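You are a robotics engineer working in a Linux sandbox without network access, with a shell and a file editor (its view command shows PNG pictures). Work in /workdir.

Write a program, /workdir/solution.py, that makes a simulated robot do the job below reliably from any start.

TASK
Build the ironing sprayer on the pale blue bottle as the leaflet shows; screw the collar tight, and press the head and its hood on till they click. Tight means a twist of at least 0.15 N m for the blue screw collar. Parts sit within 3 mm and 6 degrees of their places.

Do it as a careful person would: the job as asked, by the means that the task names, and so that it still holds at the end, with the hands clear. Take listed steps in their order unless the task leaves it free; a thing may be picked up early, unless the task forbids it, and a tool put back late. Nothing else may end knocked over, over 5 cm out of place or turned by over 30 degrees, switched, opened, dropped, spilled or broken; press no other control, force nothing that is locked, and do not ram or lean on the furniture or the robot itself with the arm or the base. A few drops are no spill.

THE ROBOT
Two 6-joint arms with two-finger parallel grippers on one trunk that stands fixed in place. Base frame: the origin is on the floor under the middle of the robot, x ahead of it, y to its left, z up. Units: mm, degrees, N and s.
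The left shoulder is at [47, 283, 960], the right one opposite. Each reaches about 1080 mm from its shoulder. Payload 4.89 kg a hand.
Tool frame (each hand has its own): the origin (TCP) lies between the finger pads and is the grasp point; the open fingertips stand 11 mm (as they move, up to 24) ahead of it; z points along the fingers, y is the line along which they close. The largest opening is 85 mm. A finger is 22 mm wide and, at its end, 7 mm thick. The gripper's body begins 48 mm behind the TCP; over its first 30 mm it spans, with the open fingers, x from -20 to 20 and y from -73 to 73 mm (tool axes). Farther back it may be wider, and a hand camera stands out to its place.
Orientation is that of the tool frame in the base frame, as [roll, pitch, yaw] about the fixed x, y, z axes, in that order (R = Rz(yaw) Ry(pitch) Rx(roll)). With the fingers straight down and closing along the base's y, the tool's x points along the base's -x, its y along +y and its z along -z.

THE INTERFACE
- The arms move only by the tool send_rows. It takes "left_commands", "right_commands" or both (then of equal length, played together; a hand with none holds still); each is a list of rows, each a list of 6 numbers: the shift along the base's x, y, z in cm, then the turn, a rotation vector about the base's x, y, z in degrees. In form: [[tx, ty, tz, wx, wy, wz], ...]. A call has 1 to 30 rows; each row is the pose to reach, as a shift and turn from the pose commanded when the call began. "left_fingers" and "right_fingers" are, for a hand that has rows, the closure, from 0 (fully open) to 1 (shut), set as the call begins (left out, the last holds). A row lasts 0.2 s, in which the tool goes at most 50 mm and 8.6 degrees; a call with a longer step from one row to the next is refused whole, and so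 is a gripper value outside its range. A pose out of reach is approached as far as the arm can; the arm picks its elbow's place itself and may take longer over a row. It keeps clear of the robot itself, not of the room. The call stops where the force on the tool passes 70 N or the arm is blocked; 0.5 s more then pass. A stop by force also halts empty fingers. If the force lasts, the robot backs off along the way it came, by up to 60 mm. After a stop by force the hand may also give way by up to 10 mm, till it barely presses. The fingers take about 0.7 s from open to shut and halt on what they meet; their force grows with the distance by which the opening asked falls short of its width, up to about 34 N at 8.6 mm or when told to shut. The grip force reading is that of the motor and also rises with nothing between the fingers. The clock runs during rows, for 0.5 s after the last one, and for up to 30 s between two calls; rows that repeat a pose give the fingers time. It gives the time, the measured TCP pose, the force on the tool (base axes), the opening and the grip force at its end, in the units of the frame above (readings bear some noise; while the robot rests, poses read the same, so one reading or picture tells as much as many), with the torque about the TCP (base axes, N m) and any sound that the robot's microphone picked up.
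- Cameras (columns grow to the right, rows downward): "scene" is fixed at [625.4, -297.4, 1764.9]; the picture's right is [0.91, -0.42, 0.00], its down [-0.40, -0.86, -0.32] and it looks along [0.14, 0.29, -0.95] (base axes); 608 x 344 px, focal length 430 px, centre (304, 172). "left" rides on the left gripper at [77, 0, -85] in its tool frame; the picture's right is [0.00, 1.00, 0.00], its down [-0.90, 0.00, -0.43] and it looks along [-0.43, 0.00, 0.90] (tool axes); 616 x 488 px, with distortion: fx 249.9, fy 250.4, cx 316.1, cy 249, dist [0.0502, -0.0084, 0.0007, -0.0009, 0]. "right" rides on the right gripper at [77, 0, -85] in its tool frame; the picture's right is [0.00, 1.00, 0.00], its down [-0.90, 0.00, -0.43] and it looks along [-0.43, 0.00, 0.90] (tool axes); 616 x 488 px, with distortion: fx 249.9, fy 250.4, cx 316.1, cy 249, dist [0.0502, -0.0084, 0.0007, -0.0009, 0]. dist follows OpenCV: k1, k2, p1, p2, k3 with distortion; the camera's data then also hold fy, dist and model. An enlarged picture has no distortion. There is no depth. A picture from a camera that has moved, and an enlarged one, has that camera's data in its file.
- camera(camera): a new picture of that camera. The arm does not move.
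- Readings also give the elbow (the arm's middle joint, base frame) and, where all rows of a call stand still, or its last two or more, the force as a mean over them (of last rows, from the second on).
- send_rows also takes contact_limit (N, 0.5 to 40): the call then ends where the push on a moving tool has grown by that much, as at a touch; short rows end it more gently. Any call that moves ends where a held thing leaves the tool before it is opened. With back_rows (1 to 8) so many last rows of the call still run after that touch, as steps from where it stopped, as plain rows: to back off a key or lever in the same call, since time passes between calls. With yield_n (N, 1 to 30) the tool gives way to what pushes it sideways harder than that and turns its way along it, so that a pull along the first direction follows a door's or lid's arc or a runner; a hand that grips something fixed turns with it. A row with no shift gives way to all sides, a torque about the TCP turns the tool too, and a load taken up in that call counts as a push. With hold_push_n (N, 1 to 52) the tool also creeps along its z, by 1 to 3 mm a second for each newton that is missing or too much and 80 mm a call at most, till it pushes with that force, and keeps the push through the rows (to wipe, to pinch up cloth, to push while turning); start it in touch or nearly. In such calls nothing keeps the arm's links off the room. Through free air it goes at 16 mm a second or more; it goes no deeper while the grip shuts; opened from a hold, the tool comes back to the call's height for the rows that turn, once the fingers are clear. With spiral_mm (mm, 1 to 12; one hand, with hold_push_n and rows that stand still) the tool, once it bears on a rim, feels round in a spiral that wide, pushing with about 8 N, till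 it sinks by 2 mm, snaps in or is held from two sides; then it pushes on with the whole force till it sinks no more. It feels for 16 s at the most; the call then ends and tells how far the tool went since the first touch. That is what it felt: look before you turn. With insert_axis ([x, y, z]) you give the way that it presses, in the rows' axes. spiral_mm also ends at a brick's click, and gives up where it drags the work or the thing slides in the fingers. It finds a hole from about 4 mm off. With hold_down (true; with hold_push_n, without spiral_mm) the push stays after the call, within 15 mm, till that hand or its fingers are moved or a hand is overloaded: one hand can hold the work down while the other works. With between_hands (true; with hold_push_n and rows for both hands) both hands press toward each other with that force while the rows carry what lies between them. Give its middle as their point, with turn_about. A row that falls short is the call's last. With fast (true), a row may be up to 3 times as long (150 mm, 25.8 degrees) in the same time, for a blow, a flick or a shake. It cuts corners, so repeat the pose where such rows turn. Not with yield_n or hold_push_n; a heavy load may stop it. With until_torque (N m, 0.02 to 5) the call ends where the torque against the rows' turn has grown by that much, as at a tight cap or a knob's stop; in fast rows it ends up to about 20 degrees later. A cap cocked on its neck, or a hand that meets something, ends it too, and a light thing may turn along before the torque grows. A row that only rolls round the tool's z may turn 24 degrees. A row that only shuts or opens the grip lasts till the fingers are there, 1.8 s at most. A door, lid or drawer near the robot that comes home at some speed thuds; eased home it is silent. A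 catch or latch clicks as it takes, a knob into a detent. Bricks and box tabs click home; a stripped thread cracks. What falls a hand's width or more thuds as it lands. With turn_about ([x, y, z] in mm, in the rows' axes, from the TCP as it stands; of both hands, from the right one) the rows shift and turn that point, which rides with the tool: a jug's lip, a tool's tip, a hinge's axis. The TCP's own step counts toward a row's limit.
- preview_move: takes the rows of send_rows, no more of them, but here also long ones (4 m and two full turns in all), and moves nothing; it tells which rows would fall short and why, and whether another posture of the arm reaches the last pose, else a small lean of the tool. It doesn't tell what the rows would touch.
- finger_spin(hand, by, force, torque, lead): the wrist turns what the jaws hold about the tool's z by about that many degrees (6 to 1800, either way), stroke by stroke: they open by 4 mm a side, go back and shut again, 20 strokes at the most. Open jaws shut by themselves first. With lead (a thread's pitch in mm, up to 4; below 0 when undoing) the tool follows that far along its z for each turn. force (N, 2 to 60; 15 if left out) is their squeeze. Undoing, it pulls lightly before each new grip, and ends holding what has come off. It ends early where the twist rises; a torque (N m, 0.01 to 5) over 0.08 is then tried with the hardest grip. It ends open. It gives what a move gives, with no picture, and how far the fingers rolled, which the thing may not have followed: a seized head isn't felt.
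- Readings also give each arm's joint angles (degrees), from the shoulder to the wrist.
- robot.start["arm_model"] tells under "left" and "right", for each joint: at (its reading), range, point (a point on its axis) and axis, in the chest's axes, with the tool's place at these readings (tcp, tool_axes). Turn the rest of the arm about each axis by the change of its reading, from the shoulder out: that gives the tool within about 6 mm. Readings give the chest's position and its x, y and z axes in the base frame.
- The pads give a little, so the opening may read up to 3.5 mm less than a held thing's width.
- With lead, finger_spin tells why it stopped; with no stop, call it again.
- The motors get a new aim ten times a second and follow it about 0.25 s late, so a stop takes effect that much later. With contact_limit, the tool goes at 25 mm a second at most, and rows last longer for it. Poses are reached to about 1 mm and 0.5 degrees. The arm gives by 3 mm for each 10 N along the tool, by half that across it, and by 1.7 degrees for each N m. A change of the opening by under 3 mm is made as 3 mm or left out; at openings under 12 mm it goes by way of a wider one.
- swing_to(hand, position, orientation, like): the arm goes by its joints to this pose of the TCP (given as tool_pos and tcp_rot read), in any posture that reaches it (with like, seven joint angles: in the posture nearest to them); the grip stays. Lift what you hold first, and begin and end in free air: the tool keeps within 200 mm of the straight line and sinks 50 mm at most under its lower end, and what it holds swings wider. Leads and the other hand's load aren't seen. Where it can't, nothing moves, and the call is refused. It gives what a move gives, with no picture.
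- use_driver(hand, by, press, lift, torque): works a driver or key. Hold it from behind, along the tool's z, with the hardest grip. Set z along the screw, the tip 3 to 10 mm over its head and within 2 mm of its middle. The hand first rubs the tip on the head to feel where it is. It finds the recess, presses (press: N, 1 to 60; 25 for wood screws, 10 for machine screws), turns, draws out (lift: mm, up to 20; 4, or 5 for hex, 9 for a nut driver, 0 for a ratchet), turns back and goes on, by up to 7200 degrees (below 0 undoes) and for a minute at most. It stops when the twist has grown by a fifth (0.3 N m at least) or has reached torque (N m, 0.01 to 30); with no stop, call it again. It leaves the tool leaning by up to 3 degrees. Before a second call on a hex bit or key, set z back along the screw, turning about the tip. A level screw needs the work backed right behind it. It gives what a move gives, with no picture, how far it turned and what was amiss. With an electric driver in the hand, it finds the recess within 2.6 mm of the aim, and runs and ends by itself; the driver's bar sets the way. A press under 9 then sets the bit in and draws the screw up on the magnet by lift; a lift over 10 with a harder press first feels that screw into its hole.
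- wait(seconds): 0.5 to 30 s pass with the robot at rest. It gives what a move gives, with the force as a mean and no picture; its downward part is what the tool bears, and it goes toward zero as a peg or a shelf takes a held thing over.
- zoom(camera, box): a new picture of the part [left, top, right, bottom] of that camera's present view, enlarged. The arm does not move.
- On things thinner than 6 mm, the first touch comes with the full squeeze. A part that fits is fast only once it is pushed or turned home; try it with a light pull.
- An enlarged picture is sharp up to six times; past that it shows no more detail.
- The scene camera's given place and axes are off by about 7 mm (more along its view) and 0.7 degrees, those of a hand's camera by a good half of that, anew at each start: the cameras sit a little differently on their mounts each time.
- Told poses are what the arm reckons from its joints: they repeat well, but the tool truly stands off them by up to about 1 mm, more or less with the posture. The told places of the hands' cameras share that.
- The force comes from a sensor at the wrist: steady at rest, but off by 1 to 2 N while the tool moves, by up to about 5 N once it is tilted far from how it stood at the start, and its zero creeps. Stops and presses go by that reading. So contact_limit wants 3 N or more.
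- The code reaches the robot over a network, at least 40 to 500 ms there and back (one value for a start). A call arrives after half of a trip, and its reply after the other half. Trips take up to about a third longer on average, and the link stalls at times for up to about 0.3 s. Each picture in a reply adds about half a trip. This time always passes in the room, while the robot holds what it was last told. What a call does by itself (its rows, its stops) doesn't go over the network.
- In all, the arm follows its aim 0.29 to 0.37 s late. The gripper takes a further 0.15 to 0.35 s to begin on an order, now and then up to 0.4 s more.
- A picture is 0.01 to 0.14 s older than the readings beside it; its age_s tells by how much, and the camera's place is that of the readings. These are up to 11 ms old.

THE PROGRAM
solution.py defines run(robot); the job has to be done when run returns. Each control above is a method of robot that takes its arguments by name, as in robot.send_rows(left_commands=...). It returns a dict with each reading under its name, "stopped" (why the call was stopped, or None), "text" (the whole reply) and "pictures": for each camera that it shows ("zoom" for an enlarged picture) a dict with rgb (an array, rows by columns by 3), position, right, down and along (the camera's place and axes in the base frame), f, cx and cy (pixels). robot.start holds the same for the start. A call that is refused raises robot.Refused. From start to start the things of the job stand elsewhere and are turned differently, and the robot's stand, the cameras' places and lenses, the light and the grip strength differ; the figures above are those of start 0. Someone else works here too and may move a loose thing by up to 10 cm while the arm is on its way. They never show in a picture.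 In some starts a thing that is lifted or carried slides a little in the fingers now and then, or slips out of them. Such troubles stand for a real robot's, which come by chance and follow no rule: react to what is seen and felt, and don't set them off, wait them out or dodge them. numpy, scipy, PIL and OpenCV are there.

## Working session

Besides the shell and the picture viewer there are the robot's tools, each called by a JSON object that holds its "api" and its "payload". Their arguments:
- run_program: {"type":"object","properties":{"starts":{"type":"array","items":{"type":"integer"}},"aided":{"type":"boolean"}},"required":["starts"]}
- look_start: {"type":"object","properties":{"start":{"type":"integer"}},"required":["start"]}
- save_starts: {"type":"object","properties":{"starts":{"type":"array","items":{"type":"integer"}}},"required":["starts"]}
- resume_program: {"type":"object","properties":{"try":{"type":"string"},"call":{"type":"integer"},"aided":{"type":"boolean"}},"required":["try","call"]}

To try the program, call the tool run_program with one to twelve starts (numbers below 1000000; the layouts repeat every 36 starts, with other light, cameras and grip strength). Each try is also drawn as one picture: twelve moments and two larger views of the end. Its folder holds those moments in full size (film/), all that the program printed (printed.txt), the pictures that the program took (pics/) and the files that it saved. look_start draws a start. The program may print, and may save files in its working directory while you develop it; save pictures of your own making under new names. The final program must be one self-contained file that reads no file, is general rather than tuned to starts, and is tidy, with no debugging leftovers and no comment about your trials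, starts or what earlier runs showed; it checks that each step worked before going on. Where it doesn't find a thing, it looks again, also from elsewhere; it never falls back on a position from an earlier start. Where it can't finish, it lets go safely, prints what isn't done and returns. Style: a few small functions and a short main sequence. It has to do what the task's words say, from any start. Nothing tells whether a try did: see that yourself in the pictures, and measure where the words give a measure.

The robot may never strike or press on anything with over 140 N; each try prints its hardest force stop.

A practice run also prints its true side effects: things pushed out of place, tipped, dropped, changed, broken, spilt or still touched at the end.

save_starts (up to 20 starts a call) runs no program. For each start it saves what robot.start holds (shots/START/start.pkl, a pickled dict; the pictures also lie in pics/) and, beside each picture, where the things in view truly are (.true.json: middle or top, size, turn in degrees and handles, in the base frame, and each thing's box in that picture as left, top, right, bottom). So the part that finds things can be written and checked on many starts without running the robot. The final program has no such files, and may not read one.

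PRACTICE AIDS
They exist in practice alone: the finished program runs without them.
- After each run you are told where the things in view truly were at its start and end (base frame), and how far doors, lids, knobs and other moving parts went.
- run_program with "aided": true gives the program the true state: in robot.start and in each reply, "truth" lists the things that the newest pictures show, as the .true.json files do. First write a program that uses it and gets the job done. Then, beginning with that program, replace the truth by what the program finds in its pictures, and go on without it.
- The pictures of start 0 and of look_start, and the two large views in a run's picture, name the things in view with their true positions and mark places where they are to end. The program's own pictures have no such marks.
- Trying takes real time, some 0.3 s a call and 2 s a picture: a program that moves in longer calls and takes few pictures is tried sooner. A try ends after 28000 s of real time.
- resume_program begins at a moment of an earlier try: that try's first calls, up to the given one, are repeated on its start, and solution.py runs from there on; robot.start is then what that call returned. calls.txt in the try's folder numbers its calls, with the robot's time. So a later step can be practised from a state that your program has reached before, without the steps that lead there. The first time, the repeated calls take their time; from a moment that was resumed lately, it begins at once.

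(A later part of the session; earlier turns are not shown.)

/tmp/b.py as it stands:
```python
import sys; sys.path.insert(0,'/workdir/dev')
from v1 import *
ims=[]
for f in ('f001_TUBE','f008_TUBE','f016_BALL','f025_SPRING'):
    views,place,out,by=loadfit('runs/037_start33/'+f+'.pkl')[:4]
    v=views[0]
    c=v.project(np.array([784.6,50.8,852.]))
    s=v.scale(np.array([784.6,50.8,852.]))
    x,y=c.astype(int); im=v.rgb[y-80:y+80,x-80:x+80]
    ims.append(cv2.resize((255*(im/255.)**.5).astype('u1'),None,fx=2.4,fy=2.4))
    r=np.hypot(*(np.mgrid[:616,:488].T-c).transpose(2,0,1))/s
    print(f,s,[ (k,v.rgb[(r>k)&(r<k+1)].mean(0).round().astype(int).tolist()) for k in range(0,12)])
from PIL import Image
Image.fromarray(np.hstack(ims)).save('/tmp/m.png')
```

```bash
cd /workdir; wc -l dev/a.py dev/b.py dev/dbg.py; cat dev/a.py
```

```text
  372 dev/a.py
 1100 dev/b.py
  133 dev/dbg.py
 1605 total
"""Build the ironing sprayer. Lengths are in mm, angles in degrees, poses are 4 x 4 matrices."""
from collections import Counter, namedtuple
from functools import lru_cache
from itertools import cycle, product

import cv2
import numpy as np
from scipy.ndimage import map_coordinates, maximum_filter1d
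from scipy.optimize import least_squares
from scipy.spatial import ConvexHull
from scipy.spatial.transform import Rotation


class Trouble(Exception):
    """A step did not come out as it should."""


class InPlace(Exception):
    """A part that was looked for is in its place already."""


# ---------------------------------------------------------------- poses

def pose(position=(0, 0, 0), rotation=None):
    result = np.eye(4)
    result[:3, 3] = position
    if rotation is not None:
        result[:3, :3] = rotation
    return result


def turn(vector):
    return Rotation.from_rotvec(vector, degrees=True).as_matrix()


def turn_vector(rotation):
    return Rotation.from_matrix(rotation).as_rotvec(degrees=True)


def spin(yaw):
    return turn([0, 0, yaw])


def tipped(pitch, roll=0.0):
    return pose(rotation=turn([roll, pitch, 0]))


def attitude(yaw, lean=0.0):
    """Fingers down; a positive lean swings the camera up over the fingertips."""
    return spin(yaw) @ turn([0, lean, 0]) @ np.diag([-1.0, 1.0, -1.0])


def apply(frame, points):
    return np.asarray(points, float) @ frame[:3, :3].T + frame[:3, 3]


def shifted(frame, shift):
    return pose(frame[:3, 3] + shift, frame[:3, :3])


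def raised(frame, height):
    return shifted(frame, [0, 0, height])


def nudged(frame, change):
    """The frame shifted by change[:3] and turned about its origin by change[3:]."""
    return pose(frame[:3, 3] + change[:3], turn(change[3:]) @ frame[:3, :3])


def wrap(angle):
    return (angle + 180) % 360 - 180


def heading(vector):
    return np.degrees(np.arctan2(vector[1], vector[0]))


def tilt(frame):
    return np.degrees(np.arccos(np.clip(frame[2, 2], -1, 1)))


inv = np.linalg.inv
norm = np.linalg.norm


# ---------------------------------------------------------------- shapes

def line(start, end, spacing=0.8):
    start, end = np.array(start, float), np.array(end, float)
    count = int(np.clip(norm(end - start) / spacing, 2, 40))
    points = start + np.outer((np.arange(count) + 0.5) / count, end - start)
    return np.c_[points, np.tile((end - start) / norm(end - start), (count, 1))]


def ring(radius, height):
    a = np.linspace(0, 2 * np.pi, int(30 + 4 * radius), endpoint=False)
    return np.c_[radius * np.cos(a), radius * np.sin(a), height + 0 * a, -np.sin(a), np.cos(a), 0 * a]


class Lathe:
    """A round body: rows of (height, inner radius, outer radius), and its edges worth fitting."""

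    def __init__(self, rows, rings, walls=()):
        self.rows, self.walls = np.array(rows, float), walls
        self.rings = [ring(*each) for each in rings]

    def edges(self, eye):
        sides = []
        for radius, low, high in self.walls:
            if norm(eye[:2]) > max(3 * radius, 0.3 * abs(eye[2])):
                for sign in (1, -1):
                    x, y, _ = spin(heading(eye) + sign * np.degrees(np.arccos(radius / norm(eye[:2]))))[:, 0] * radius
                    sides.append(line([x, y, low], [x, y, high]))
        return np.vstack(self.rings + sides)

    def holds(self, points):
        radius, z = norm(points[..., :2], axis=-1), points[..., 2]
        heights, inner, outer = self.rows.T
        return ((z > heights[0]) & (z < heights[-1] - 0.1)
                & (radius > np.interp(z, heights, inner) + 0.1) & (radius < np.interp(z, heights, outer) - 0.1))


class Ball:
    def __init__(self, radius):
        self.radius = radius

    def edges(self, eye):
        facing = Rotation.align_vectors([eye - [0, 0, self.radius]], [[0, 0, 1]])[0].as_matrix()
        outline = ring(self.radius, 0)
        return np.c_[outline[:, :3] @ facing.T + [0, 0, self.radius], outline[:, 3:] @ facing.T]

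    def holds(self, points):
        return norm(points - [0, 0, self.radius], axis=-1) < self.radius - 0.2


class Hull:
    """A convex body along x: rows of (x, bottom, top, half width), grown all round by its edges' radius."""

    def __init__(self, rows, radius=0.0):
        corners = np.array([[x, side * half, z] for x, low, high, half in rows for side in (1, -1) for z in (low, high)])
        rounding = np.array([turn([0, up, 0])[:, 0] @ spin(yaw) for up in range(-90, 91, 30) for yaw in range(0, 360, 30)])
        hull = ConvexHull((corners[:, None] + radius * rounding).reshape(-1, 3) if radius else corners)
        self.faces, self.low, self.high = np.unique(hull.equations.round(6), axis=0), hull.min_bound, hull.max_bound
        ridges = [(hull.points[np.delete(hull.simplices[face], k)], hull.equations[[face, beside]])
                  for face, others in enumerate(hull.neighbors) for k, beside in enumerate(others) if face < beside]
        self.ridges = [(line(*ends), faces) for ends, faces in ridges if norm(ends[0] - ends[1]) > 2.5]

    def edges(self, eye):
        return np.vstack([points for points, faces in self.ridges if np.prod(faces @ [*eye, 1]) < 0])

    def holds(self, points):
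        inside = ((points > self.low) & (points < self.high)).all(axis=-1)
        near = points[inside]
        inside[inside] = np.all([near @ face[:3] + face[3] < -0.1 for face in self.faces], axis=0)
        return inside


class Marks:
    """Lines on a body's flat face, which looks along z."""

    def __init__(self, *lines):
        self.lines = np.vstack(lines)

    def edges(self, eye):
        return self.lines if eye[2] > 0.2 * norm(eye) else self.lines[:0]

    def holds(self, points):
        return np.zeros(points.shape[:-1], bool)


class Group:
    """Shapes fixed to each other, each with its pose in the group."""

    def __init__(self, *members):
        self.members = [member if isinstance(member, tuple) else (member, pose()) for member in members]

    def edges(self, eye):
        found = [(shape.edges(apply(inv(place), eye)), place) for shape, place in self.members]
        return np.vstack([np.c_[apply(place, e[:, :3]), e[:, 3:] @ place[:3, :3].T] for e, place in found])

    def holds(self, points):
        return np.any([shape.holds(apply(inv(place), points)) for shape, place in self.members], axis=0)


def block(x0, x1, half, z0, z1, radius=0.0):
    return Hull([(x, z0 + radius, z1 - radius, half - radius) for x in (x0 + radius, x1 - radius)], radius)


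def slot(mouth, end, half, z):
    """The three sides of an opening in a flat face."""
    corners = [(mouth, half, z), (end, half, z), (end, -half, z), (mouth, -half, z)]
    return Marks(*[line(*ends) for ends in zip(corners, corners[1:])])


NECK = Lathe([(-22, 11.5, 13.85), (0, 11.5, 13.85)], [(11.5, 0), (13.85, 0)])
SEAL = Lathe([(0, 9.3, 11.2), (6, 9.3, 11.2), (6.1, 9.3, 13.9), (8, 9.3, 13.9), (8.5, 9.8, 13.9), (9, 10.3, 13.4)],
             [(13.9, 8.5), (13.9, 6.3), (10.3, 9), (11.2, 0), (9.3, 0)], [(11.2, 0, 6)])
BARREL = Lathe([(0, 3.4, 8.5), (3, 7, 9), (49, 7, 9), (49.1, 7, 13.9), (50.8, 7, 13.9), (51.5, 7.7, 13.9), (52, 8.2, 13.4)],
               [(13.9, 51.5), (13.9, 49.4), (8.2, 52), (7, 50.8), (8.5, 0)], [(9, 4, 48)])
TUBE = Lathe([(0, -1, 2.9), (72.4, -1, 2.9), (73.2, -1, 6.55), (78, 3, 6.55), (79.4, 4, 6.55), (80, 4.5, 6)],
             [(6.55, 79.4), (6.55, 73.3), (4.5, 80), (3.05, 78)], [(2.9, 3, 72), (6.55, 73.5, 79)])
BALL = Ball(4.3)
SPRING = Lathe([(0, 5.3, 6.3), (24, 5.3, 6.3)], [(6.3, 23.3), (5.3, 0.7), (6.3, 0.5)], [(6.3, 0, 24)])
PISTON = Lathe([(0, -1, 5.5), (2, -1, 6.7), (9, -1, 6.7), (9.1, -1, 3.6), (43, -1, 3.6), (46, -1, 2.3)],
               [(6.7, 8.8), (6.7, 2), (2.3, 46), (3.6, 43)], [(3.6, 9, 43), (6.7, 2, 9)])
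BUSH = Lathe([(0, 3.9, 6.6), (5, 3.9, 6.6), (5.1, 3.9, 13.9), (7.5, 3.9, 13.9), (8, 4.1, 13.4)],
             [(13.9, 7.5), (13.9, 5.2), (4, 7.9), (6.6, 0.3), (3.9, 0)], [(6.6, 1, 5)])
COLLAR = Lathe([(0, 15.8, 17.9), (1.5, 14.3, 17.9), (18.5, 14.3, 17.9), (18.6, 4.9, 17.5), (21, 4.9, 17.5), (21.5, 4.9, 17)],
               [(17.5, 21), (4.9, 21.5), (17.8, 0), (14.3, 1.5), (14.3, 18.5)], [(17.9, 0, 18)])
NOSE = Hull([(16, 14.5, 21.5, 3.5), (39.7, 14.5, 21.5, 3.5), (41.8, 15.5, 20.5, 2.5)])
HEAD = Group(block(-20, 16, 9, 9, 27, 2), NOSE, Lathe([(0, -1, 9), (9, -1, 9)], [(9, 0.4)], [(9, 0.5, 8.5)]))
BLADE = [(8, -4.8, 5, 7), (17.5, -3.4, 3.6, 7), (28.5, -1, 4.6, 6.8), (38.5, 3.2, 8.2, 6.6), (46.3, 9.7, 13.4, 6.4)]
TRIGGER = Group(block(-5, 5, 8, -8, 8), *[(Hull(rows), tipped(90)) for rows in zip(BLADE, BLADE[1:])])
SOCKET = Marks(*[line(spin(yaw) @ [half, -half, 0], spin(yaw) @ [half, half, 0], 0.5) for yaw in range(0, 360, 90) for half in (3.7, 4.85)])
NOZZLE = Group(block(0, 18.8, 8, -8, 8), (SOCKET, tipped(-90)), (Marks(ring(3.6, 19.3)), tipped(90)))
HOOD = Group(Hull([(-19.5, 6.6, 15.4, 10.5), (-16.1, 2, 19.8, 10.5), (0.6, 2, 21.6, 10.5), (17.6, 2, 19.7, 10.5)], 2),
             (slot(-18, 16, 9.35, 0), tipped(180)), (slot(-1, -18.3, 9.35, 19.6), tipped(90)))


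# ---------------------------------------------------------------- seeing

CAMERA = pose([76.7, 0, -84.8], np.array([[0, 1, 0], [-0.9039, 0, -0.4278], [-0.4278, 0, 0.9039]]).T)


def fingertip(width):
    """How far the fingertips stand ahead of the TCP at this opening."""
    return np.sqrt(57.5 ** 2 - (width / 2 - 5.5) ** 2) - 33


def finger_shape(width):
    """The fingers and their links, as far as they hide things from a camera (tool frame)."""
    tip = fingertip(width)
    boxes = [(11.3, -0.3, 7.5, tip - 38, tip + 0.3), (8, 7, 14, tip - 38, tip - 3), (20, -3, 30, tip - 90, tip - 33),
             (20, -width / 2, 0, -90, -48)]
    return Group(*[(block(-x, x, (far - near) / 2, low, high), pose([0, side * (width + near + far) / 2, 0]))
                   for x, near, far, low, high in boxes for side in (1, -1)])


class View:
    """An enlarged (so undistorted) picture with the pose of its camera."""

    def __init__(self, picture, tool, camera, screens):
        self.rgb, self.tool, self.camera, self.screens = picture["rgb"], tool, camera, screens
        self.focal, self.centre = picture["f"], np.array([picture["cx"], picture["cy"]]) - 0.5
        self.image = cv2.GaussianBlur(np.log(self.rgb + np.float32(20)), (0, 0), 1.3)
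        self.slope = np.stack(np.gradient(self.image, axis=(1, 0)), axis=-1)
        self.grain = max(float(np.median(norm(self.slope[::4, ::4, :, 0], axis=-1))), 0.002)

    @property
    def eye(self):
        return self.camera[:3, 3]

    def project(self, points):
        seen = apply(inv(self.camera), points)
        return self.centre + self.focal * seen[..., :2] / seen[..., 2:]

    def point(self, pixel, height):
        """Where the ray through a pixel meets the level plane at this height."""
        pixel = (np.asarray(pixel, float) - self.centre) / self.focal
        ray = np.concatenate([pixel, np.ones_like(pixel[..., :1])], axis=-1) @ self.camera[:3, :3].T
        return self.eye + ray * (height - self.eye[2]) / ray[..., 2:]

    def scale(self, point):
        return self.focal / apply(inv(self.camera), point)[2]

    def outline(self, shape, place, screens=()):
        """The shape's unhidden edge points (its own frame), their pixels and their normals in the picture."""
        edges = shape.edges(apply(inv(place), self.eye))
        points = apply(place, edges[:, :3])
        toward = (self.eye - points) / norm(self.eye - points, axis=1, keepdims=True)
        rays = points[:, None] + toward[:, None] * np.geomspace(0.5, 90, 45)[:, None]
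        keep = np.ones(len(points), bool)
        for body, where in [(shape, place), *self.screens, *screens]:
            keep &= ~body.holds(apply(inv(where), rays)).any(axis=1)
        pixels = self.project(points)
        along = self.project(points + 0.01 * edges[:, 3:] @ place[:3, :3].T) - pixels
        keep &= norm(along, axis=1) > 0.002 * self.scale(place[:3, 3])
        normals = along[:, ::-1] * [1, -1] / (norm(along, axis=1, keepdims=True) + 1e-12)
        return edges[keep, :3], pixels[keep], normals[keep]

    def support(self, pixels, normals, shifts):
        """For each shift of an outline: how much of it then lies on edges of the picture."""
        codes, back = np.unique(np.rint(shifts / 2) @ [1, 1j], return_inverse=True)
        every = len(pixels) // 150 + 1
        spots = np.rint(pixels[::every] + 2 * np.c_[codes.real, codes.imag][:, None]).astype(int)
        spots = np.clip(spots, 0, np.array(self.rgb.shape[1::-1]) - 1)
        across = norm(np.einsum("spck,pk->spc", self.slope[spots[..., 1], spots[..., 0]], normals[::every]), axis=-1)
        return every * (across / (across + 8 * self.grain)).sum(axis=1)[back]

    def nearest_edges(self, pixels, normals, span):
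        """For each outline point: the offset of the clearest edge near it, and how far that edge stands out of the grain."""
        steps = np.arange(-np.ceil(span) - 1, np.ceil(span) + 1.1, 0.5)
        spots = pixels[:, None] + steps[:, None] * normals[:, None]
        colours = np.stack([map_coordinates(self.image[..., c], [spots[..., 1], spots[..., 0]], order=1, mode="nearest")
                            for c in range(3)], axis=-1)
        slope, steps = norm(colours[:, 2:] - colours[:, :-2], axis=-1), steps[1:-1]
        before, peak, after = slope[:, :-2], slope[:, 1:-1], slope[:, 2:]
        merit = (peak >= before) * (peak >= after) * peak * np.exp(-0.5 * (steps[1:-1] / span) ** 2)
        at = np.arange(len(pixels)), merit.argmax(axis=1)
        fine = 0.25 * (before - after)[at] / ((before - 2 * peak + after)[at] - 1e-9)
        return steps[1:-1][at[1]] + np.clip(fine, -0.5, 0.5), peak[at] / self.grain * (merit[at] > 0)

    def evidence(self, shape, place, screens):
        """The length of clear edges that a pose accounts for, less the length of its outline that lies on none."""
        _, pixels, normals = self.outline(shape, place, screens)
        _, contrast = self.nearest_edges(pixels, normals, 0.45 * self.scale(place[:3, 3]))
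        return np.sum(contrast / (contrast + 12) - 0.45)


def matches(shape, place, view, span, screens=()):
    """Edge points of the shape with the picture's edges that they belong to; span is in mm."""
    points, pixels, normals = view.outline(shape, place, screens)
    offsets, contrast = view.nearest_edges(pixels, normals, max(2.0, span * view.scale(place[:3, 3])))
    return points, pixels + offsets[:, None] * normals, normals, np.clip((contrast - 2) / 4, 0, 1)


def misfit(place, view, match):
    points, found, normals, trust = match
    return ((view.project(apply(place, points)) - found) * normals).sum(axis=1) * trust


def best_shift(shape, views, place, ranges, screens):
    """The shift, within the columns of `ranges` either way, that lays the shape best on the pictures' edges."""
    step = 2.5 / max(view.scale(place[:3, 3]) for view in views)
    counts = np.minimum(norm(ranges, axis=0) // step, 40)
    grid = np.stack(np.meshgrid(*[np.arange(-n, n + 1) / max(n, 1) for n in counts]), axis=-1).reshape(-1, 3)
    shifts, support = grid @ ranges.T, np.zeros(len(grid))
    for view in views:
        points, pixels, normals = view.outline(shape, place, screens)
        if len(points):
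            middle = apply(place, points.mean(axis=0))
            support += view.support(pixels, normals, view.project(middle + shifts) - view.project(middle))
    return shifts[np.argmax((support + 1) * (1 - 0.05 * norm(grid, axis=1) ** 2))]


def fit(shape, views, place, give, reach=0.0, screens=(), axes=np.eye(3)):
    """Fit a shape to one or two pictures. give: the doubt along and about the axes. Returns the pose and a score from 0 to 1.
    Two cameras never quite agree across their lines of sight; there the first one is believed."""
    basis = np.kron(np.eye(2), axes) * give
    if reach:
        place = shifted(place, best_shift(shape, views, place, basis[:3, :3] * reach / max(give[:3]), screens))
    basis = basis[:, np.flatnonzero(give)]
    skew = np.cross(views[0].eye - place[:3, 3], views[-1].eye - place[:3, 3])
    skew /= norm(skew) + 1
    values = np.zeros(basis.shape[1] + 1)

    def places(v):
        return [nudged(shifted(place, k * v[-1] * skew), basis @ v[:-1]) for k in range(len(views))]

    for span in (0.9, 0.5, 0.3, 0.2):
        found = [matches(shape, each, view, span, screens) for each, view in zip(places(values), views)]

        def residuals(v):
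            errors = np.concatenate([misfit(*each) for each in zip(places(v), views, found)])
            return np.r_[errors / (1 + (errors / (5 * span)) ** 2) ** 0.4, 3 * v]

        values = least_squares(residuals, values, method="lm", max_nfev=60).x
    good = [match[3] * (abs(misfit(each, view, match)) < max(1.2, 0.25 * view.scale(place[:3, 3])))
            for each, view, match in zip(places(values), views, found)]
    return places(values)[0], float(sum(map(np.sum, good)) / max(sum(map(len, good)), 20))


def best_fit(fits, enough):
    """The best of some (pose, score) pairs; none are drawn after one that is good enough."""
    tried = []
    for each in fits:
        tried.append(each)
        if each[1] > enough:
            break
    return max(tried, key=lambda each: each[1], default=(None, 0))
```

```bash
cd /workdir; sed -n 1,520p dev/b.py
```

```text
# ---------------------------------------------------------------- the arms

STRETCH = 812


class Hand:
    """One arm with its gripper and camera. It may hold a part: load is its grip on it, and ready tells
    whether the part can be mounted with that grip."""

    def __init__(self, robot, side):
        self.robot, self.side = robot, side
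        self.sign = 1 if side == "left" else -1
        self.base = np.array(robot.start["chest position"]) + [60, 420 * self.sign, 0]
        self.parking = pose([460, 350 * self.sign, 1110], attitude(-40 * self.sign, -15))
        self.mount, self.bias = CAMERA, np.zeros(3)
        self.other, self.elbow_room = None, np.inf
        self.part, self.load, self.ready, self.clicked = None, None, False, False
        self.read(robot.start)
        self.aim = self.tool

    def read(self, reply):
        rotation = Rotation.from_euler("xyz", reply[self.side + "_tcp_rot"], degrees=True).as_matrix()
        self.tool = pose(reply[self.side + "_tool_pos"] + self.bias, rotation)
        self.width, self.squeeze = reply[self.side + "_grip_width"], reply[self.side + "_grasp_force"]
        self.text = reply["text"]

    def posture(self, tool):
        """The arm's heading, the way from its shoulder to its wrist, and the last joint's angle for a tool pose."""
        wrist = apply(tool, [0, 0, -242]) - self.base
        bearing = heading(wrist) + self.sign * np.degrees(np.arcsin(min(1, 134 / norm(wrist[:2]))))
        across = spin(bearing)[:, 1]
        link = np.cross(tool[:3, 2], across)
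        link /= norm(link)
        wrist = wrist - 100 * link
        last = np.degrees(np.arctan2(np.cross(tool[:3, 0], -link) @ tool[:3, 2], -link @ tool[:3, 0]))
        return bearing, wrist - across * (wrist @ across), last

    def reaches(self, tool, spare=9):
        _, wrist, last = self.posture(tool)
        return norm(wrist) < STRETCH - spare and abs(last) < 169 and self.sign * (self.base + wrist)[1] < self.elbow_room

    def within_reach(self, tool):
        """The pose, drawn toward the shoulder if it lies too far out."""
        wrist = self.posture(tool)[1]
        return shifted(tool, -wrist * [1, 1, 0] * max(0, norm(wrist) - STRETCH) * norm(wrist) / norm(wrist[:2]) ** 2)

    def yaw(self, tool):
        """The tool's yaw, counted on from the arm's heading so that it follows the last joint."""
        bearing = self.posture(tool)[0]
        return bearing + wrap(heading(tool[:3, 1]) - 90 - bearing)

    def between(self, start, end, step):
        """Poses from start to end; the turn about the vertical goes the way the last joint allows."""
        yaws = self.yaw(start), self.yaw(end)
        leans = [spin(-yaw) @ tool[:3, :3] for yaw, tool in zip(yaws, (start, end))]
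        swing, shift = turn_vector(leans[1] @ leans[0].T), end[:3, 3] - start[:3, 3]
        count = int(max(norm(shift) / step, np.hypot(yaws[1] - yaws[0], norm(swing)) / 7.5)) + 1
        poses = [self.within_reach(pose(start[:3, 3] + shift * k, spin(yaws[0] + (yaws[1] - yaws[0]) * k) @ turn(swing * k) @ leans[0]))
                 for k in np.arange(1, count + 1) / count]
        longest = max(norm(a[:3, 3] - b[:3, 3]) for a, b in zip([start] + poses, poses))
        return poses if longest < 48 or step < 3 else self.between(start, end, step * 0.7)

    def play(self, poses, **options):
        """Run through the poses. Returns whether a limit among the options ended the move."""
        for first in range(0, len(poses), 22):
            batch = poses[first:first + 22]
            rows = [[*(p[:3, 3] - self.aim[:3, 3]) / 10, *turn_vector(p[:3, :3] @ self.aim[:3, :3].T)] for p in batch]
            reply = self.robot.send_rows(**{self.side + "_commands": np.round(rows, 4).tolist()}, **options)
            self.read(reply)
            self.other.read(reply)
            stop = reply["stopped"]
            self.aim = self.tool if stop or "out of reach" in self.text else batch[-1]
            self.clicked |= "snap" in self.text
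            if "thud" in self.text or stop and "asked" not in stop:
                raise Trouble(stop or "something fell")
            if stop:
                return True
        return False

    def move(self, *goals, step=36.0, **options):
        poses = [self.aim]
        for goal in goals:
            poses += self.between(poses[-1], self.within_reach(goal), step)
        return self.play(poses[1:] + poses[-1:], **options)

    def travel(self, goal, height=1000):
        """Go to a pose by way of the free air above the board."""
        self.aim = self.tool
        self.move(*[raised(each, max(0, height - each[2, 3])) for each in (self.aim, goal)], goal)

    def park(self):
        if norm(self.tool - self.parking) > 10:
            self.travel(self.parking, 1030)

    def settle(self, goal):
        """Go to a pose close by and correct what the joints leave over."""
        self.move(goal, step=15)
        for _ in range(2):
            error = np.r_[goal[:3, 3] - self.tool[:3, 3], turn_vector(goal[:3, :3] @ self.tool[:3, :3].T)]
            if norm(error[:3]) < 0.4 and norm(error[3:]) < 0.5:
                break
            self.play([nudged(self.aim, 0.8 * error)] * 2)

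    def glide(self, goal, **options):
        """Move slowly from a settled pose, keeping its correction."""
        return self.move(shifted(self.aim, goal[:3, 3] - self.tool[:3, 3]), step=3, **options)

    def open_to(self, width):
        self.play([self.aim] * 2, **{self.side + "_fingers": float(np.clip(1 - width / 85.5, 0, 1))})

    def release(self, lift, wider=11):
        """Open the fingers a little and go up."""
        self.part, self.load, self.ready = None, None, False
        self.open_to(self.width + wider)
        self.move(raised(self.aim, lift), step=15)

    def look(self, point, size):
        """A picture that shows at least `size` mm around the point."""
        seen = apply(inv(self.tool @ self.mount), point)
        u, v = np.array([316, 249]) + 250 * seen[:2] / seen[2]
        half = np.clip(250 * size / seen[2], 41, 244) * np.array([616 / 488, 1])
        u, v = np.clip([u, v], half, [616, 488] - half)
        box = np.round([u - half[0], v - half[1], u + half[0], v + half[1]]).tolist()
        picture = self.robot.zoom(camera=self.side, box=box)["pictures"]["zoom"]
        axes = np.array([picture["right"], picture["down"], picture["along"]]).T
        tool = pose(self.tool[:3, 3], Rotation.from_matrix(axes @ CAMERA[:3, :3].T).as_matrix())
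        screens = [(finger_shape(hand.width), hand.tool) for hand in (self, self.other)]
        return View(picture, tool, tool @ self.mount, screens)

    def look_with_both(self, point, size):
        return [self.look(point, size), self.other.look(point, size)]

    def vantage(self, point, yaw, lean, distance, above=0.0):
        """The tool pose from which the camera sees the point `above` degrees off its axis, away from the fingers."""
        rotation = attitude(yaw, lean)
        ray = apply(self.mount, distance * turn([above, 0, 0])[:, 2])
        return pose(np.asarray(point) - rotation @ ray, rotation)

    def toward(self, frame):
        return heading(frame[:3, 3] - self.base)

    def watch(self, rim, work_heading):
        """Stand off to the side of the other hand, which points along work_heading, and face the bottle's top."""
        self.open_to(85.5)
        self.travel(self.vantage(apply(rim, [0, 0, 25]), work_heading - 95 * self.sign, -42, 285), 1030)


def calibrate(hand, rim):
    """Find how the hand's camera sits on its mount from several views of the bottle's rim. Returns the rim's pose."""
    views, values = [], np.zeros(9)
    for yaw, lean, distance, above in ((-45, -38, 190, 5), (0, -45, 170, 10), (45, -35, 280, 5), (130, 38, 260, 10),
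                                       (155, 35, 170, -10), (155, 42, 280, -10)):
        hand.move(hand.vantage(rim[:3, 3], hand.toward(rim) + hand.sign * yaw, lean, distance, above))
        views.append(hand.look(rim[:3, 3], 32))

    def residuals(values):
        for view in views:
            view.camera = view.tool @ CAMERA @ nudged(pose(), values[:6])
        errors = [misfit(shifted(rim, values[6:]), view, match) for view, match in found]
        return np.r_[np.concatenate(errors), values[:3] / 4, values[3:6] / 0.4]

    for doubt, reach, fewest in ((5, 15, 3), (2, 4, 4), (1, 0, 5)):
        fits = [fit(NECK, [view], shifted(rim, values[6:]), [doubt] * 3 + [0] * 3, reach) for view in views]
        found = [(view, matches(NECK, seen, view, 0.2)) for view, (seen, score) in zip(views, fits) if score > 0.65]
        if len(found) < fewest:
            raise Trouble("the bottle's neck is not seen clearly")
        values = least_squares(residuals, values, loss="soft_l1", f_scale=0.7).x
        residuals(values)
    hand.mount = CAMERA @ nudged(pose(), values[:6])
    return shifted(rim, values[6:])


@lru_cache(maxsize=None)
def gripper_points(width):
    """Points all over the gripper, its camera and its wrist (tool frame), as it opens by 9 mm from this width."""
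    tip, half = fingertip(width), width / 2
    boxes = [(-11, 11, half, half + 12, tip - 38, tip), (-8, 8, half + 12, half + 18.5, tip - 38, tip - 5),
             (-19, 19, half, half + 34.5, tip - 50, tip - 34), (-20, 20, 0, half / 2 + 50, -50, tip - 50),
             (-20, 20, 0, half / 4 + 63, -95, -50), (-38, 38, 0, 38, -200, -95), (-50, 50, 0, 50, -290, -200),
             (38, 98, 0, 15, -125, -81), (-60, -28, 0, 24, -125, -78)]
    points = []
    for box in boxes:
        spacing = 4 if box[4] > -40 else 9
        axes = [np.linspace(low, high, int((high - low) / spacing) + 2) for low, high in zip(box[::2], box[1::2])]
        points.append(np.stack(np.meshgrid(*axes), axis=-1).reshape(-1, 3))
    points = np.vstack(points)
    return np.vstack([points, points * [1, -1, 1]])


# ---------------------------------------------------------------- the parts and their board

MAT_HEIGHT = 762.0
RIM_HEIGHT = 125.0
ROD_TOP = 36.5
NOSE_HEADING = 89.0

# Hues as log(red / green) and log(blue / green), taken against the mat's own.
HUES = {"mat": (0, 0), "grey": (0.19, 0.04), "wood": (0.42, -0.22), "wood's edge": (0.2, -0.12), "pale": (-0.07, 0.17),
        "blue": (-0.2, 0.42), "green": (-0.42, -0.3), "red": (0.95, -0.06), "yellow": (0.34, -0.8)}


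class Column:
    """Something fixed on the board: a square of this half side, grown by a radius, up to its top."""

    def __init__(self, x, y, half, radius, top):
        self.shape, self.place, self.half, self.radius, self.top = self, pose([x, y, 0]), half, radius, top
        grid = np.mgrid[-45:46, -45:46, top:top + 1].reshape(3, -1).T
        self.cloud = grid[self.holds(grid)]

    def holds(self, points):
        return (norm(np.maximum(abs(points[..., :2]) - self.half, 0), axis=-1) <= self.radius) & (points[..., 2] <= self.top)


# The bottle in its pocket, and the holders of the parts.
FIXTURES = [Column(*each) for each in (
    (0, 0, 42, 0, 28), (0, 0, 17, 12, 85), (0, 0, 0, 29, 102), (0, 0, 0, 16, 125), (-120, 110, 0, 11, 14),
    (-120, 175, 0, 15, 23), (-120, 240, 0, 8.5, 40), (-15, 120, 0, 4, 15), (-15, 185, 0, 4, 11), (-15, 250, 0, 12.5, 7),
    (-120, -110, 0, 6, 13), (-120, -269, 0, 8, 24), (-10, -137.5, 9, 0, 76), (-10, -205, 9, 0, 14))]
POST = block(-23.5, -5.5, 9, -63, 12.5)

Grip = namedtuple("Grip", "tool width askew", defaults=[False])


def pad_grip(point, width, yaw, lean, pad=(-11, 0)):
    """The grip that lays a spot of the pads (across the finger, back from its tip) on a point."""
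    rotation = attitude(yaw, lean)
    return Grip(pose(np.asarray(point) - rotation @ [pad[0], 0, fingertip(width) - pad[1]], rotation), width)


def corner_grips(width, contact, *setbacks):
    """Grips on a round part with the pads' corners, which touch it from a given height up."""
    return [pad_grip([-back, 0, contact - back * np.tan(np.radians(lean))], width, 180, lean) for back in setbacks for lean in (35, 45, 22)]


class Part:
    """look: its hue and range of shades. stand: its holder on the board, if it has one.
    seat: its place on the rim, or on the head for the head's own parts.
    rests: the ways in which it can lie on the mat, and grips: those that it is mounted with; the best come first."""

    def __init__(self, name, shape, look, stand, seat, squeeze, rests, grips):
        self.name, self.shape, (self.hue, self.shade) = name, shape, look
        self.stand, self.seat = stand and pose(stand, spin(90)), pose(seat)
        self.squeeze, self.grips = squeeze, grips
        grid = np.mgrid[-25:45:0.6, -18.3:18.4:0.6, -48.3:82:0.9].reshape(3, -1).T
        inside = grid[shape.holds(grid)]
        self.cloud = inside[np.random.default_rng(0).permutation(len(inside))[:3000]]
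        self.low, self.high = inside.min(axis=0), inside.max(axis=0)
        self.middle, self.size = (self.low + self.high) / 2, norm(self.high - self.low) / 2
        self.rests = [raised(rest, 0.3 - apply(rest, inside)[:, 2].min()) for rest in rests]
        self.round = isinstance(shape, (Lathe, Ball))

    def spins_freely(self, place):
        return self.round and abs(place[2, 2]) > 0.9

    def alike(self, place):
        """The poses that cannot be told from this one."""
        if self.spins_freely(place):
            return [place @ pose(rotation=spin(yaw)) for yaw in range(0, 360, 6)]
        if self.shape is SPRING:
            return [place, place @ pose(2 * self.middle * [0, 0, 1]) @ tipped(0, 180)]
        return [place @ tipped(0, roll) for roll in range(0, 360, 90)] if self.shape is NOZZLE else [place]


DARK, ANY, LIGHT = (-3, -0.25), (-3, 3), (0.1, 3)
UP, ON_EDGE, OVER, SIDES = tipped(0), tipped(78), tipped(180), [tipped(0, 90), tipped(0, -90)]
seal = Part("seal", SEAL, ("grey", DARK), (-120, 110, 8), (0, 0, -6), 3.5, [UP, tipped(66), ON_EDGE, OVER], corner_grips(27.8, 3, 0.8))
barrel = Part("barrel", BARREL, ("grey", LIGHT), (-120, 175, 0), (0, 0, -46), 5, [UP, tipped(84), OVER], corner_grips(27.8, 41, 4, 9))
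tube = Part("dip tube", TUBE, ("grey", LIGHT), (-120, 240, 0), (0, 0, -113.5), 5, [tipped(87)], corner_grips(13.1, 69, 3.5, 11))
ball = Part("ball", BALL, ("grey", ANY), (-15, 120, 15.7), (0, 0, -36.8), 3.5, [UP],
            corner_grips(8.6, 0.6, 0.8) + corner_grips(8.6, 2, 0.8))
spring = Part("spring", SPRING, ("grey", ANY), (-15, 185, 0), (0, 0, -33.5), 3.5, [UP, tipped(90)], corner_grips(12.6, 15.1, 3, 8, 12))
piston = Part("piston", PISTON, ("green", ANY), (-15, 250, 0), (0, 0, -9.5), 5, [UP, tipped(95)],
              corner_grips(7.2, 33.8, 4, 11) + [pad_grip([2, 0, 41], 7.2, 180, 53, (11, 0))])
bush = Part("bush", BUSH, ("yellow", ANY), (-120, -110, 8), (0, 0, 1), 5, [UP, ON_EDGE, OVER],
            corner_grips(27.8, 0.5, 1.2) + corner_grips(27.8, 2.4, 0.8))
collar = Part("collar", COLLAR, ("blue", ANY), None, (0, 0, -9.5), 5, [UP, tipped(90), OVER], corner_grips(35.8, 7, 2, 7))
head = Part("head", HEAD, ("grey", LIGHT), (-120, -269, 14), (0, 0, 25.5), 8, [UP, *SIDES, tipped(-90), OVER],
            [pad_grip([0, 0, 18.3], 18, 180, 45, (0, 9))])
trigger = Part("trigger", TRIGGER, ("blue", ANY), (-10, -123.5, 63.5), (21.2, 0, 17.8), 6, [tipped(-82), OVER, *SIDES, tipped(99)],
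               [pad_grip([-5.5, 0, 12.5], 16, 180, lean, (-12.3, 20)) for lean in (28, 36, 45)] + [pad_grip([11.6, 0, -11], 16, 0, 45)])
nozzle = Part("nozzle", NOZZLE, ("red", ANY), (-10, -214.4, 22), (26.3, 0, 17.8), 6, [UP, tipped(90), tipped(-90)],
              [pad_grip([13.5, 0, -4], 16, 180, lean) for lean in (45, 52)])
hood = Part("hood", HOOD, ("blue", ANY), None, (-4, 0, 9.2), 8, [UP, *SIDES, tipped(90), tipped(-90), OVER],
            [pad_grip([-1, 0, 16], 25, 180, 45, (0, 9))])
PARTS = [seal, barrel, tube, ball, spring, piston, bush, collar, head, trigger, nozzle, hood]
HIDDEN = [tube, ball, spring]


class Ground:
    """A height map of what stands on the board, to tell how much room a gripper or a part has."""

    def __init__(self, board, points):
        self.board = board
        heights = np.full((800, 1400), -50, "f4")
        np.maximum.at(heights, self.cells(points), points[:, 2])
        discs = {gap: cv2.getStructuringElement(cv2.MORPH_ELLIPSE, (2 * gap + 3,) * 2) for gap in (1, 2, 3, 5, 8)}
        self.levels = {gap: np.maximum(cv2.dilate(heights, disc) + gap, 0.8 if gap > 2 else -0.2) for gap, disc in discs.items()}

    @staticmethod
    def cells(points):
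        return tuple(np.clip(np.rint(points[:, :2]).astype(int) + [500, 700], 0, [799, 1399]).T)

    def room(self, frame, points):
        points = apply(inv(self.board) @ frame, points)
        cells = self.cells(points)
        return max([gap for gap, heights in self.levels.items() if (points[:, 2] > heights[cells]).all()], default=0)


class Bench:
    """The two arms, the board (origin under the bottle's axis) and what is known of the parts: where each was last seen,
    which may have fallen over, how far those on the nose stand forward, and the steps done."""

    def __init__(self, robot):
        self.left, self.right = self.hands = Hand(robot, "left"), Hand(robot, "right")
        self.left.other, self.right.other = self.right, self.left
        self.board, self.places, self.upset, self.slack, self.done = None, {}, set(), {}, []

    @property
    def rim(self):
        return raised(self.board, RIM_HEIGHT)

    @property
    def mounted(self):
        return [part for part in PARTS if any(step.part is part for step in self.done)]

    def seat(self, part):
        """Where a part belongs; for the collar, where it lies before it is screwed down."""
        if part is head:
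            return head_pose(self, working_heading(self))
        return self.rim if part is collar else (self.rim if part.round else self.places[head]) @ part.seat

    def hands_near(self, part):
        """Both hands, the one on the part's side first."""
        return self.hands[::1 if (inv(self.board) @ self.places.get(part, self.board))[1, 3] > -20 else -1]

    def on_stand(self, part):
        return part.stand is not None and norm((self.places[part] - self.board @ part.stand)[:3, 3]) < 5

    def surroundings(self, part):
        """Everything on the board, each with its pose, but for a part, its holder and whatever it was mistaken for."""
        middle = apply(self.places[part], part.middle)
        columns = [each for each in FIXTURES if not (self.on_stand(part) and norm((part.stand - each.place)[:2, 3]) < 20)]
        others = [(other, place) for other, place in self.places.items() if norm(apply(place, other.middle) - middle) > 9]
        return [(each, self.board @ each.place) for each in columns] + others

    def ground(self, part):
        return Ground(self.board, np.vstack([apply(inv(self.board) @ place, thing.cloud) for thing, place in self.surroundings(part)]))

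    def screens(self, part):
        """What may hide some of a loose part."""
        return [(thing.shape, place) for thing, place in self.surroundings(part) if norm((place - self.places[part])[:2, 3]) < 120]

    def stack(self):
        """The neck with what shows of the round parts on it."""
        shown = [part for part in self.mounted if part in (seal, barrel, piston, bush, collar)]
        return Group(NECK, *[(part.shape, part.seat) for part in shown])


# ---------------------------------------------------------------- finding things

def mat_pixels(view):
    red, green, blue = cv2.GaussianBlur(view.image, (0, 0), 1.5).transpose(2, 0, 1)
    mask = (2 * green - red - blue > 0.16) & (green - red > 0.03) & (green - blue > 0.03)
    _, labels, stats, _ = cv2.connectedComponentsWithStats(cv2.morphologyEx(mask.astype("u1"), cv2.MORPH_OPEN, np.ones((5, 5))))
    return np.isin(labels, 1 + np.flatnonzero(stats[1:, 4] > 0.1 * stats[1:, 4].max(initial=0)))


def find_board(bench):
    """Find the green mat, then the bottle on it, and set both cameras and arms by the bottle's rim."""
    for x, y in ((800, 60), (720, 0), (880, 120)):
        points = []
        for hand in bench.hands:
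            spot = [x, y + 220 * hand.sign, MAT_HEIGHT]
            hand.move(hand.vantage(spot, 0, -5, 520, 15))
            view = hand.look(spot, 1000)
            points += view.point(np.argwhere(mat_pixels(view))[::7, ::-1], MAT_HEIGHT)[:, :2].tolist()
        middle, sides, angle = cv2.minAreaRect(np.float32(points or [[0, 0]]))
        if abs(np.sort(sides) - [335, 895]).max() > 35:
            continue
        rim = pose([*middle, MAT_HEIGHT], spin((angle + 45) % 90 - 45)) @ pose([45, 0, RIM_HEIGHT])
        bench.left.elbow_room = rim[1, 3] + 490
        try:
            bench.right.park()
            rim = calibrate(bench.left, rim)
            bench.left.park()
            bench.right.bias += (rim - calibrate(bench.right, rim))[:3, 3]
            bench.right.park()
        except Trouble:
            continue
        bench.board = raised(rim, -RIM_HEIGHT)
        return [survey(bench, hand) for hand in bench.hands]
    raise Trouble("the board with the bottle is not seen")


def patches(view, board, blanks):
    """Patches on the mat that are not of its colour: (hue, shade, pixels). The points in blanks are left out."""
    colour = view.image - np.median(view.image[mat_pixels(view)], axis=0)
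    nearest = norm((colour[..., ::2] - colour[..., 1:2])[:, :, None] - np.array([*HUES.values()]), axis=-1).argmin(axis=-1)

    def level(height):
        return apply(inv(board), view.point(np.mgrid[:616, :488].T, board[2, 3] + height))[..., :2]

    on_mat = (abs(level(0) + [45, 0]) < [160, 444]).all(axis=-1)
    for height, radius in ((40, 28), (65, 28), (90, 28), (125, 22), (165, 30)):
        on_mat &= norm(level(height), axis=-1) > radius
    for point in blanks:
        cv2.circle(on_mat.view("u1"), view.project(point).astype(int).tolist(), 2, 0, -1)
    for index, hue in enumerate(HUES):
        mask = cv2.morphologyEx(((nearest == index) & on_mat).astype("u1"), cv2.MORPH_OPEN, np.ones((3, 3)))
        count, labels, stats, _ = cv2.connectedComponentsWithStats(mask)
        for label in range(1, count):
            if 20 < stats[label, 4] < 9000 and any(part.hue == hue for part in PARTS):
                yield hue, colour[labels == label].mean(), np.argwhere(labels == label)[:, ::-1]


def silhouette(view, part, place):
    """The pixels that a part covers."""
    pixels = np.rint(view.project(apply(place, part.cloud))).astype(int)
    corner = pixels.min(axis=0) - 4
    mask = np.zeros(pixels.max(axis=0) - corner + 5, "u1")
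    mask[tuple((pixels - corner).T)] = 1
    return np.argwhere(cv2.morphologyEx(mask, cv2.MORPH_CLOSE, np.ones((4, 4)))) + corner


def overlap(pixels, others):
    shared = len(np.intersect1d(pixels @ [1, 4096], others @ [1, 4096], assume_unique=True))
    return shared / (len(pixels) + len(others) - shared)


def laid_over(view, pixels, part, place):
    """Shift a part over the mat until it covers a patch: (overlap, pose)."""
    height = apply(place, part.middle)[2]
    middle = view.point(pixels.mean(axis=0), height)
    place = shifted(place, middle - apply(place, part.middle))
    covered = silhouette(view, part, place)
    slip = np.rint(pixels.mean(axis=0) - covered.mean(axis=0)).astype(int)
    return overlap(covered + slip, pixels), shifted(place, middle - view.point(covered.mean(axis=0), height))


def explanations(bench, view, pixels, part):
    """How well the part, on its holder or loose on the mat, would account for a patch: (merit, pose)."""
    if part.stand is not None:
        yield 1.6 * overlap(silhouette(view, part, bench.board @ part.stand), pixels), bench.board @ part.stand
    for rest in part.rests if part in bench.upset else [rest for rest in part.rests if tilt(rest) < 1]:
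        yaws = [0] if part.spins_freely(rest) else range(0, 360, 8)
        laid = [laid_over(view, pixels, part, bench.board @ pose(rotation=spin(yaw)) @ rest) for yaw in yaws]
        peaks = maximum_filter1d([merit for merit, _ in laid], 5, mode="wrap")
        yield from (each for each, peak in zip(laid, peaks) if each[0] == peak)


def sightings(bench, view, blanks):
    """For each loose part, the poses in which it accounts for a patch about as well as any part does; the best first."""
    seen = {part: [] for part in PARTS if part not in bench.mounted}
    for hue, shade, pixels in patches(view, bench.board, blanks):
        options = [(merit, place, part) for part in seen if part.hue == hue and part.shade[0] < shade < part.shade[1]
                   for merit, place in explanations(bench, view, pixels, part)]
        least = max([0.55] + [merit - 0.15 for merit, _, _ in options])
        for merit, place, part in options:
            if merit > least:
                seen[part].append((merit, place))
    return {part: sorted(ranked, key=lambda each: -each[0]) for part, ranked in seen.items() if ranked}


def survey(bench, hand, shift=(0, 0), blanks=()):
    """Look over the hand's half of the board and note where the loose parts are. Returns their sightings."""
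    spot = apply(bench.board, [-70, 185 * hand.sign, 0])
    hand.other.park()
    hand.travel(shifted(hand.vantage(spot, 0, -10, 400, 15), [shift[0], shift[1] * hand.sign, 0]), 1030)
    seen = sightings(bench, hand.look(spot, 215), blanks)
    bench.places.update({part: ranked[0][1] for part, ranked in seen.items() if ranked[0][0] > 0.75})
    return seen


def fit_loose(part, shape, views, place, screens):
    """Fit a part that rests on the mat or on its holder."""
    lying, free = tilt(place) > 1, part.spins_freely(place)
    give = [3, 3, 0.5 * (lying or len(views) > 1), 1.5 * lying, 1.5 * lying, 0 if free else 5]
    middle = pose(apply(place, part.middle))
    starts = [middle @ pose(rotation=spin(yaw)) @ inv(middle) @ place for yaw in ([0] if free else [0, 4, -4, 8, -8])]
    return best_fit((fit(shape, views, start, give, 6, screens) for start in starts), 0.8)


def inspect(bench, hand, part, places):
    """Decide between poses of a part by close looks from two open sides. Notes the best and tells if it is good enough."""
    bench.places[part], middle, views = places[0], apply(places[0], part.middle), []
    screens = bench.screens(part)

    def is_hidden(tool):
        ray = np.linspace(middle, (tool @ hand.mount)[:3, 3], 60)[2:]
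        return any(shape.holds(apply(inv(place), ray)).any() for shape, place in screens)

    tools = [hand.vantage(middle, hand.toward(places[0]) + swing, -12, 260) for swing in (-50, 50, 0, -90, 90)]
    for tool in sorted(tools, key=is_hidden)[:2]:
        hand.travel(tool)
        views.append(hand.look(middle, part.size + 10))
    fits = [fit_loose(part, part.shape, views, place, screens) for place in places]
    bench.places[part], score = max(fits, key=lambda each: sum(view.evidence(part.shape, each[0], screens) for view in views))
    return score > 0.45


def find(bench, part):
    """Look for a part and note its pose. If need be, look from other places too, and at last without the other parts,
    as it may lie against one of its own colour."""
    hands = bench.hands_near(part)
    others = [point for other, place in bench.places.items() if other is not part for point in apply(place, other.cloud)]
    for shift, blanks in (((0, 0), []), ((0, 0), []), ((110, -120), []), ((-40, 70), []), ((0, 0), others)):
        for hand in hands:
            ranked = survey(bench, hand, shift, blanks).get(part, [])
            places = [place for merit, place in ranked[:12] if merit > ranked[0][0] - 0.12]
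            if len(places) == 1 and ranked[0][0] > 0.8 or places and inspect(bench, hand, part, places):
                return
        bench.upset.add(part)
    find_on_bottle(bench, part)


def face_top(bench):
    """Bring both cameras to bear on the bottle's top, from above and from the side. Returns the upper hand."""
    hand = bench.left if bench.left.load else bench.right
    yaw = hand.toward(bench.rim) - 40 * hand.sign
    middle = apply(bench.places[head], [10, 0, 18]) if head in bench.mounted else apply(bench.rim, [0, 0, 30])
```

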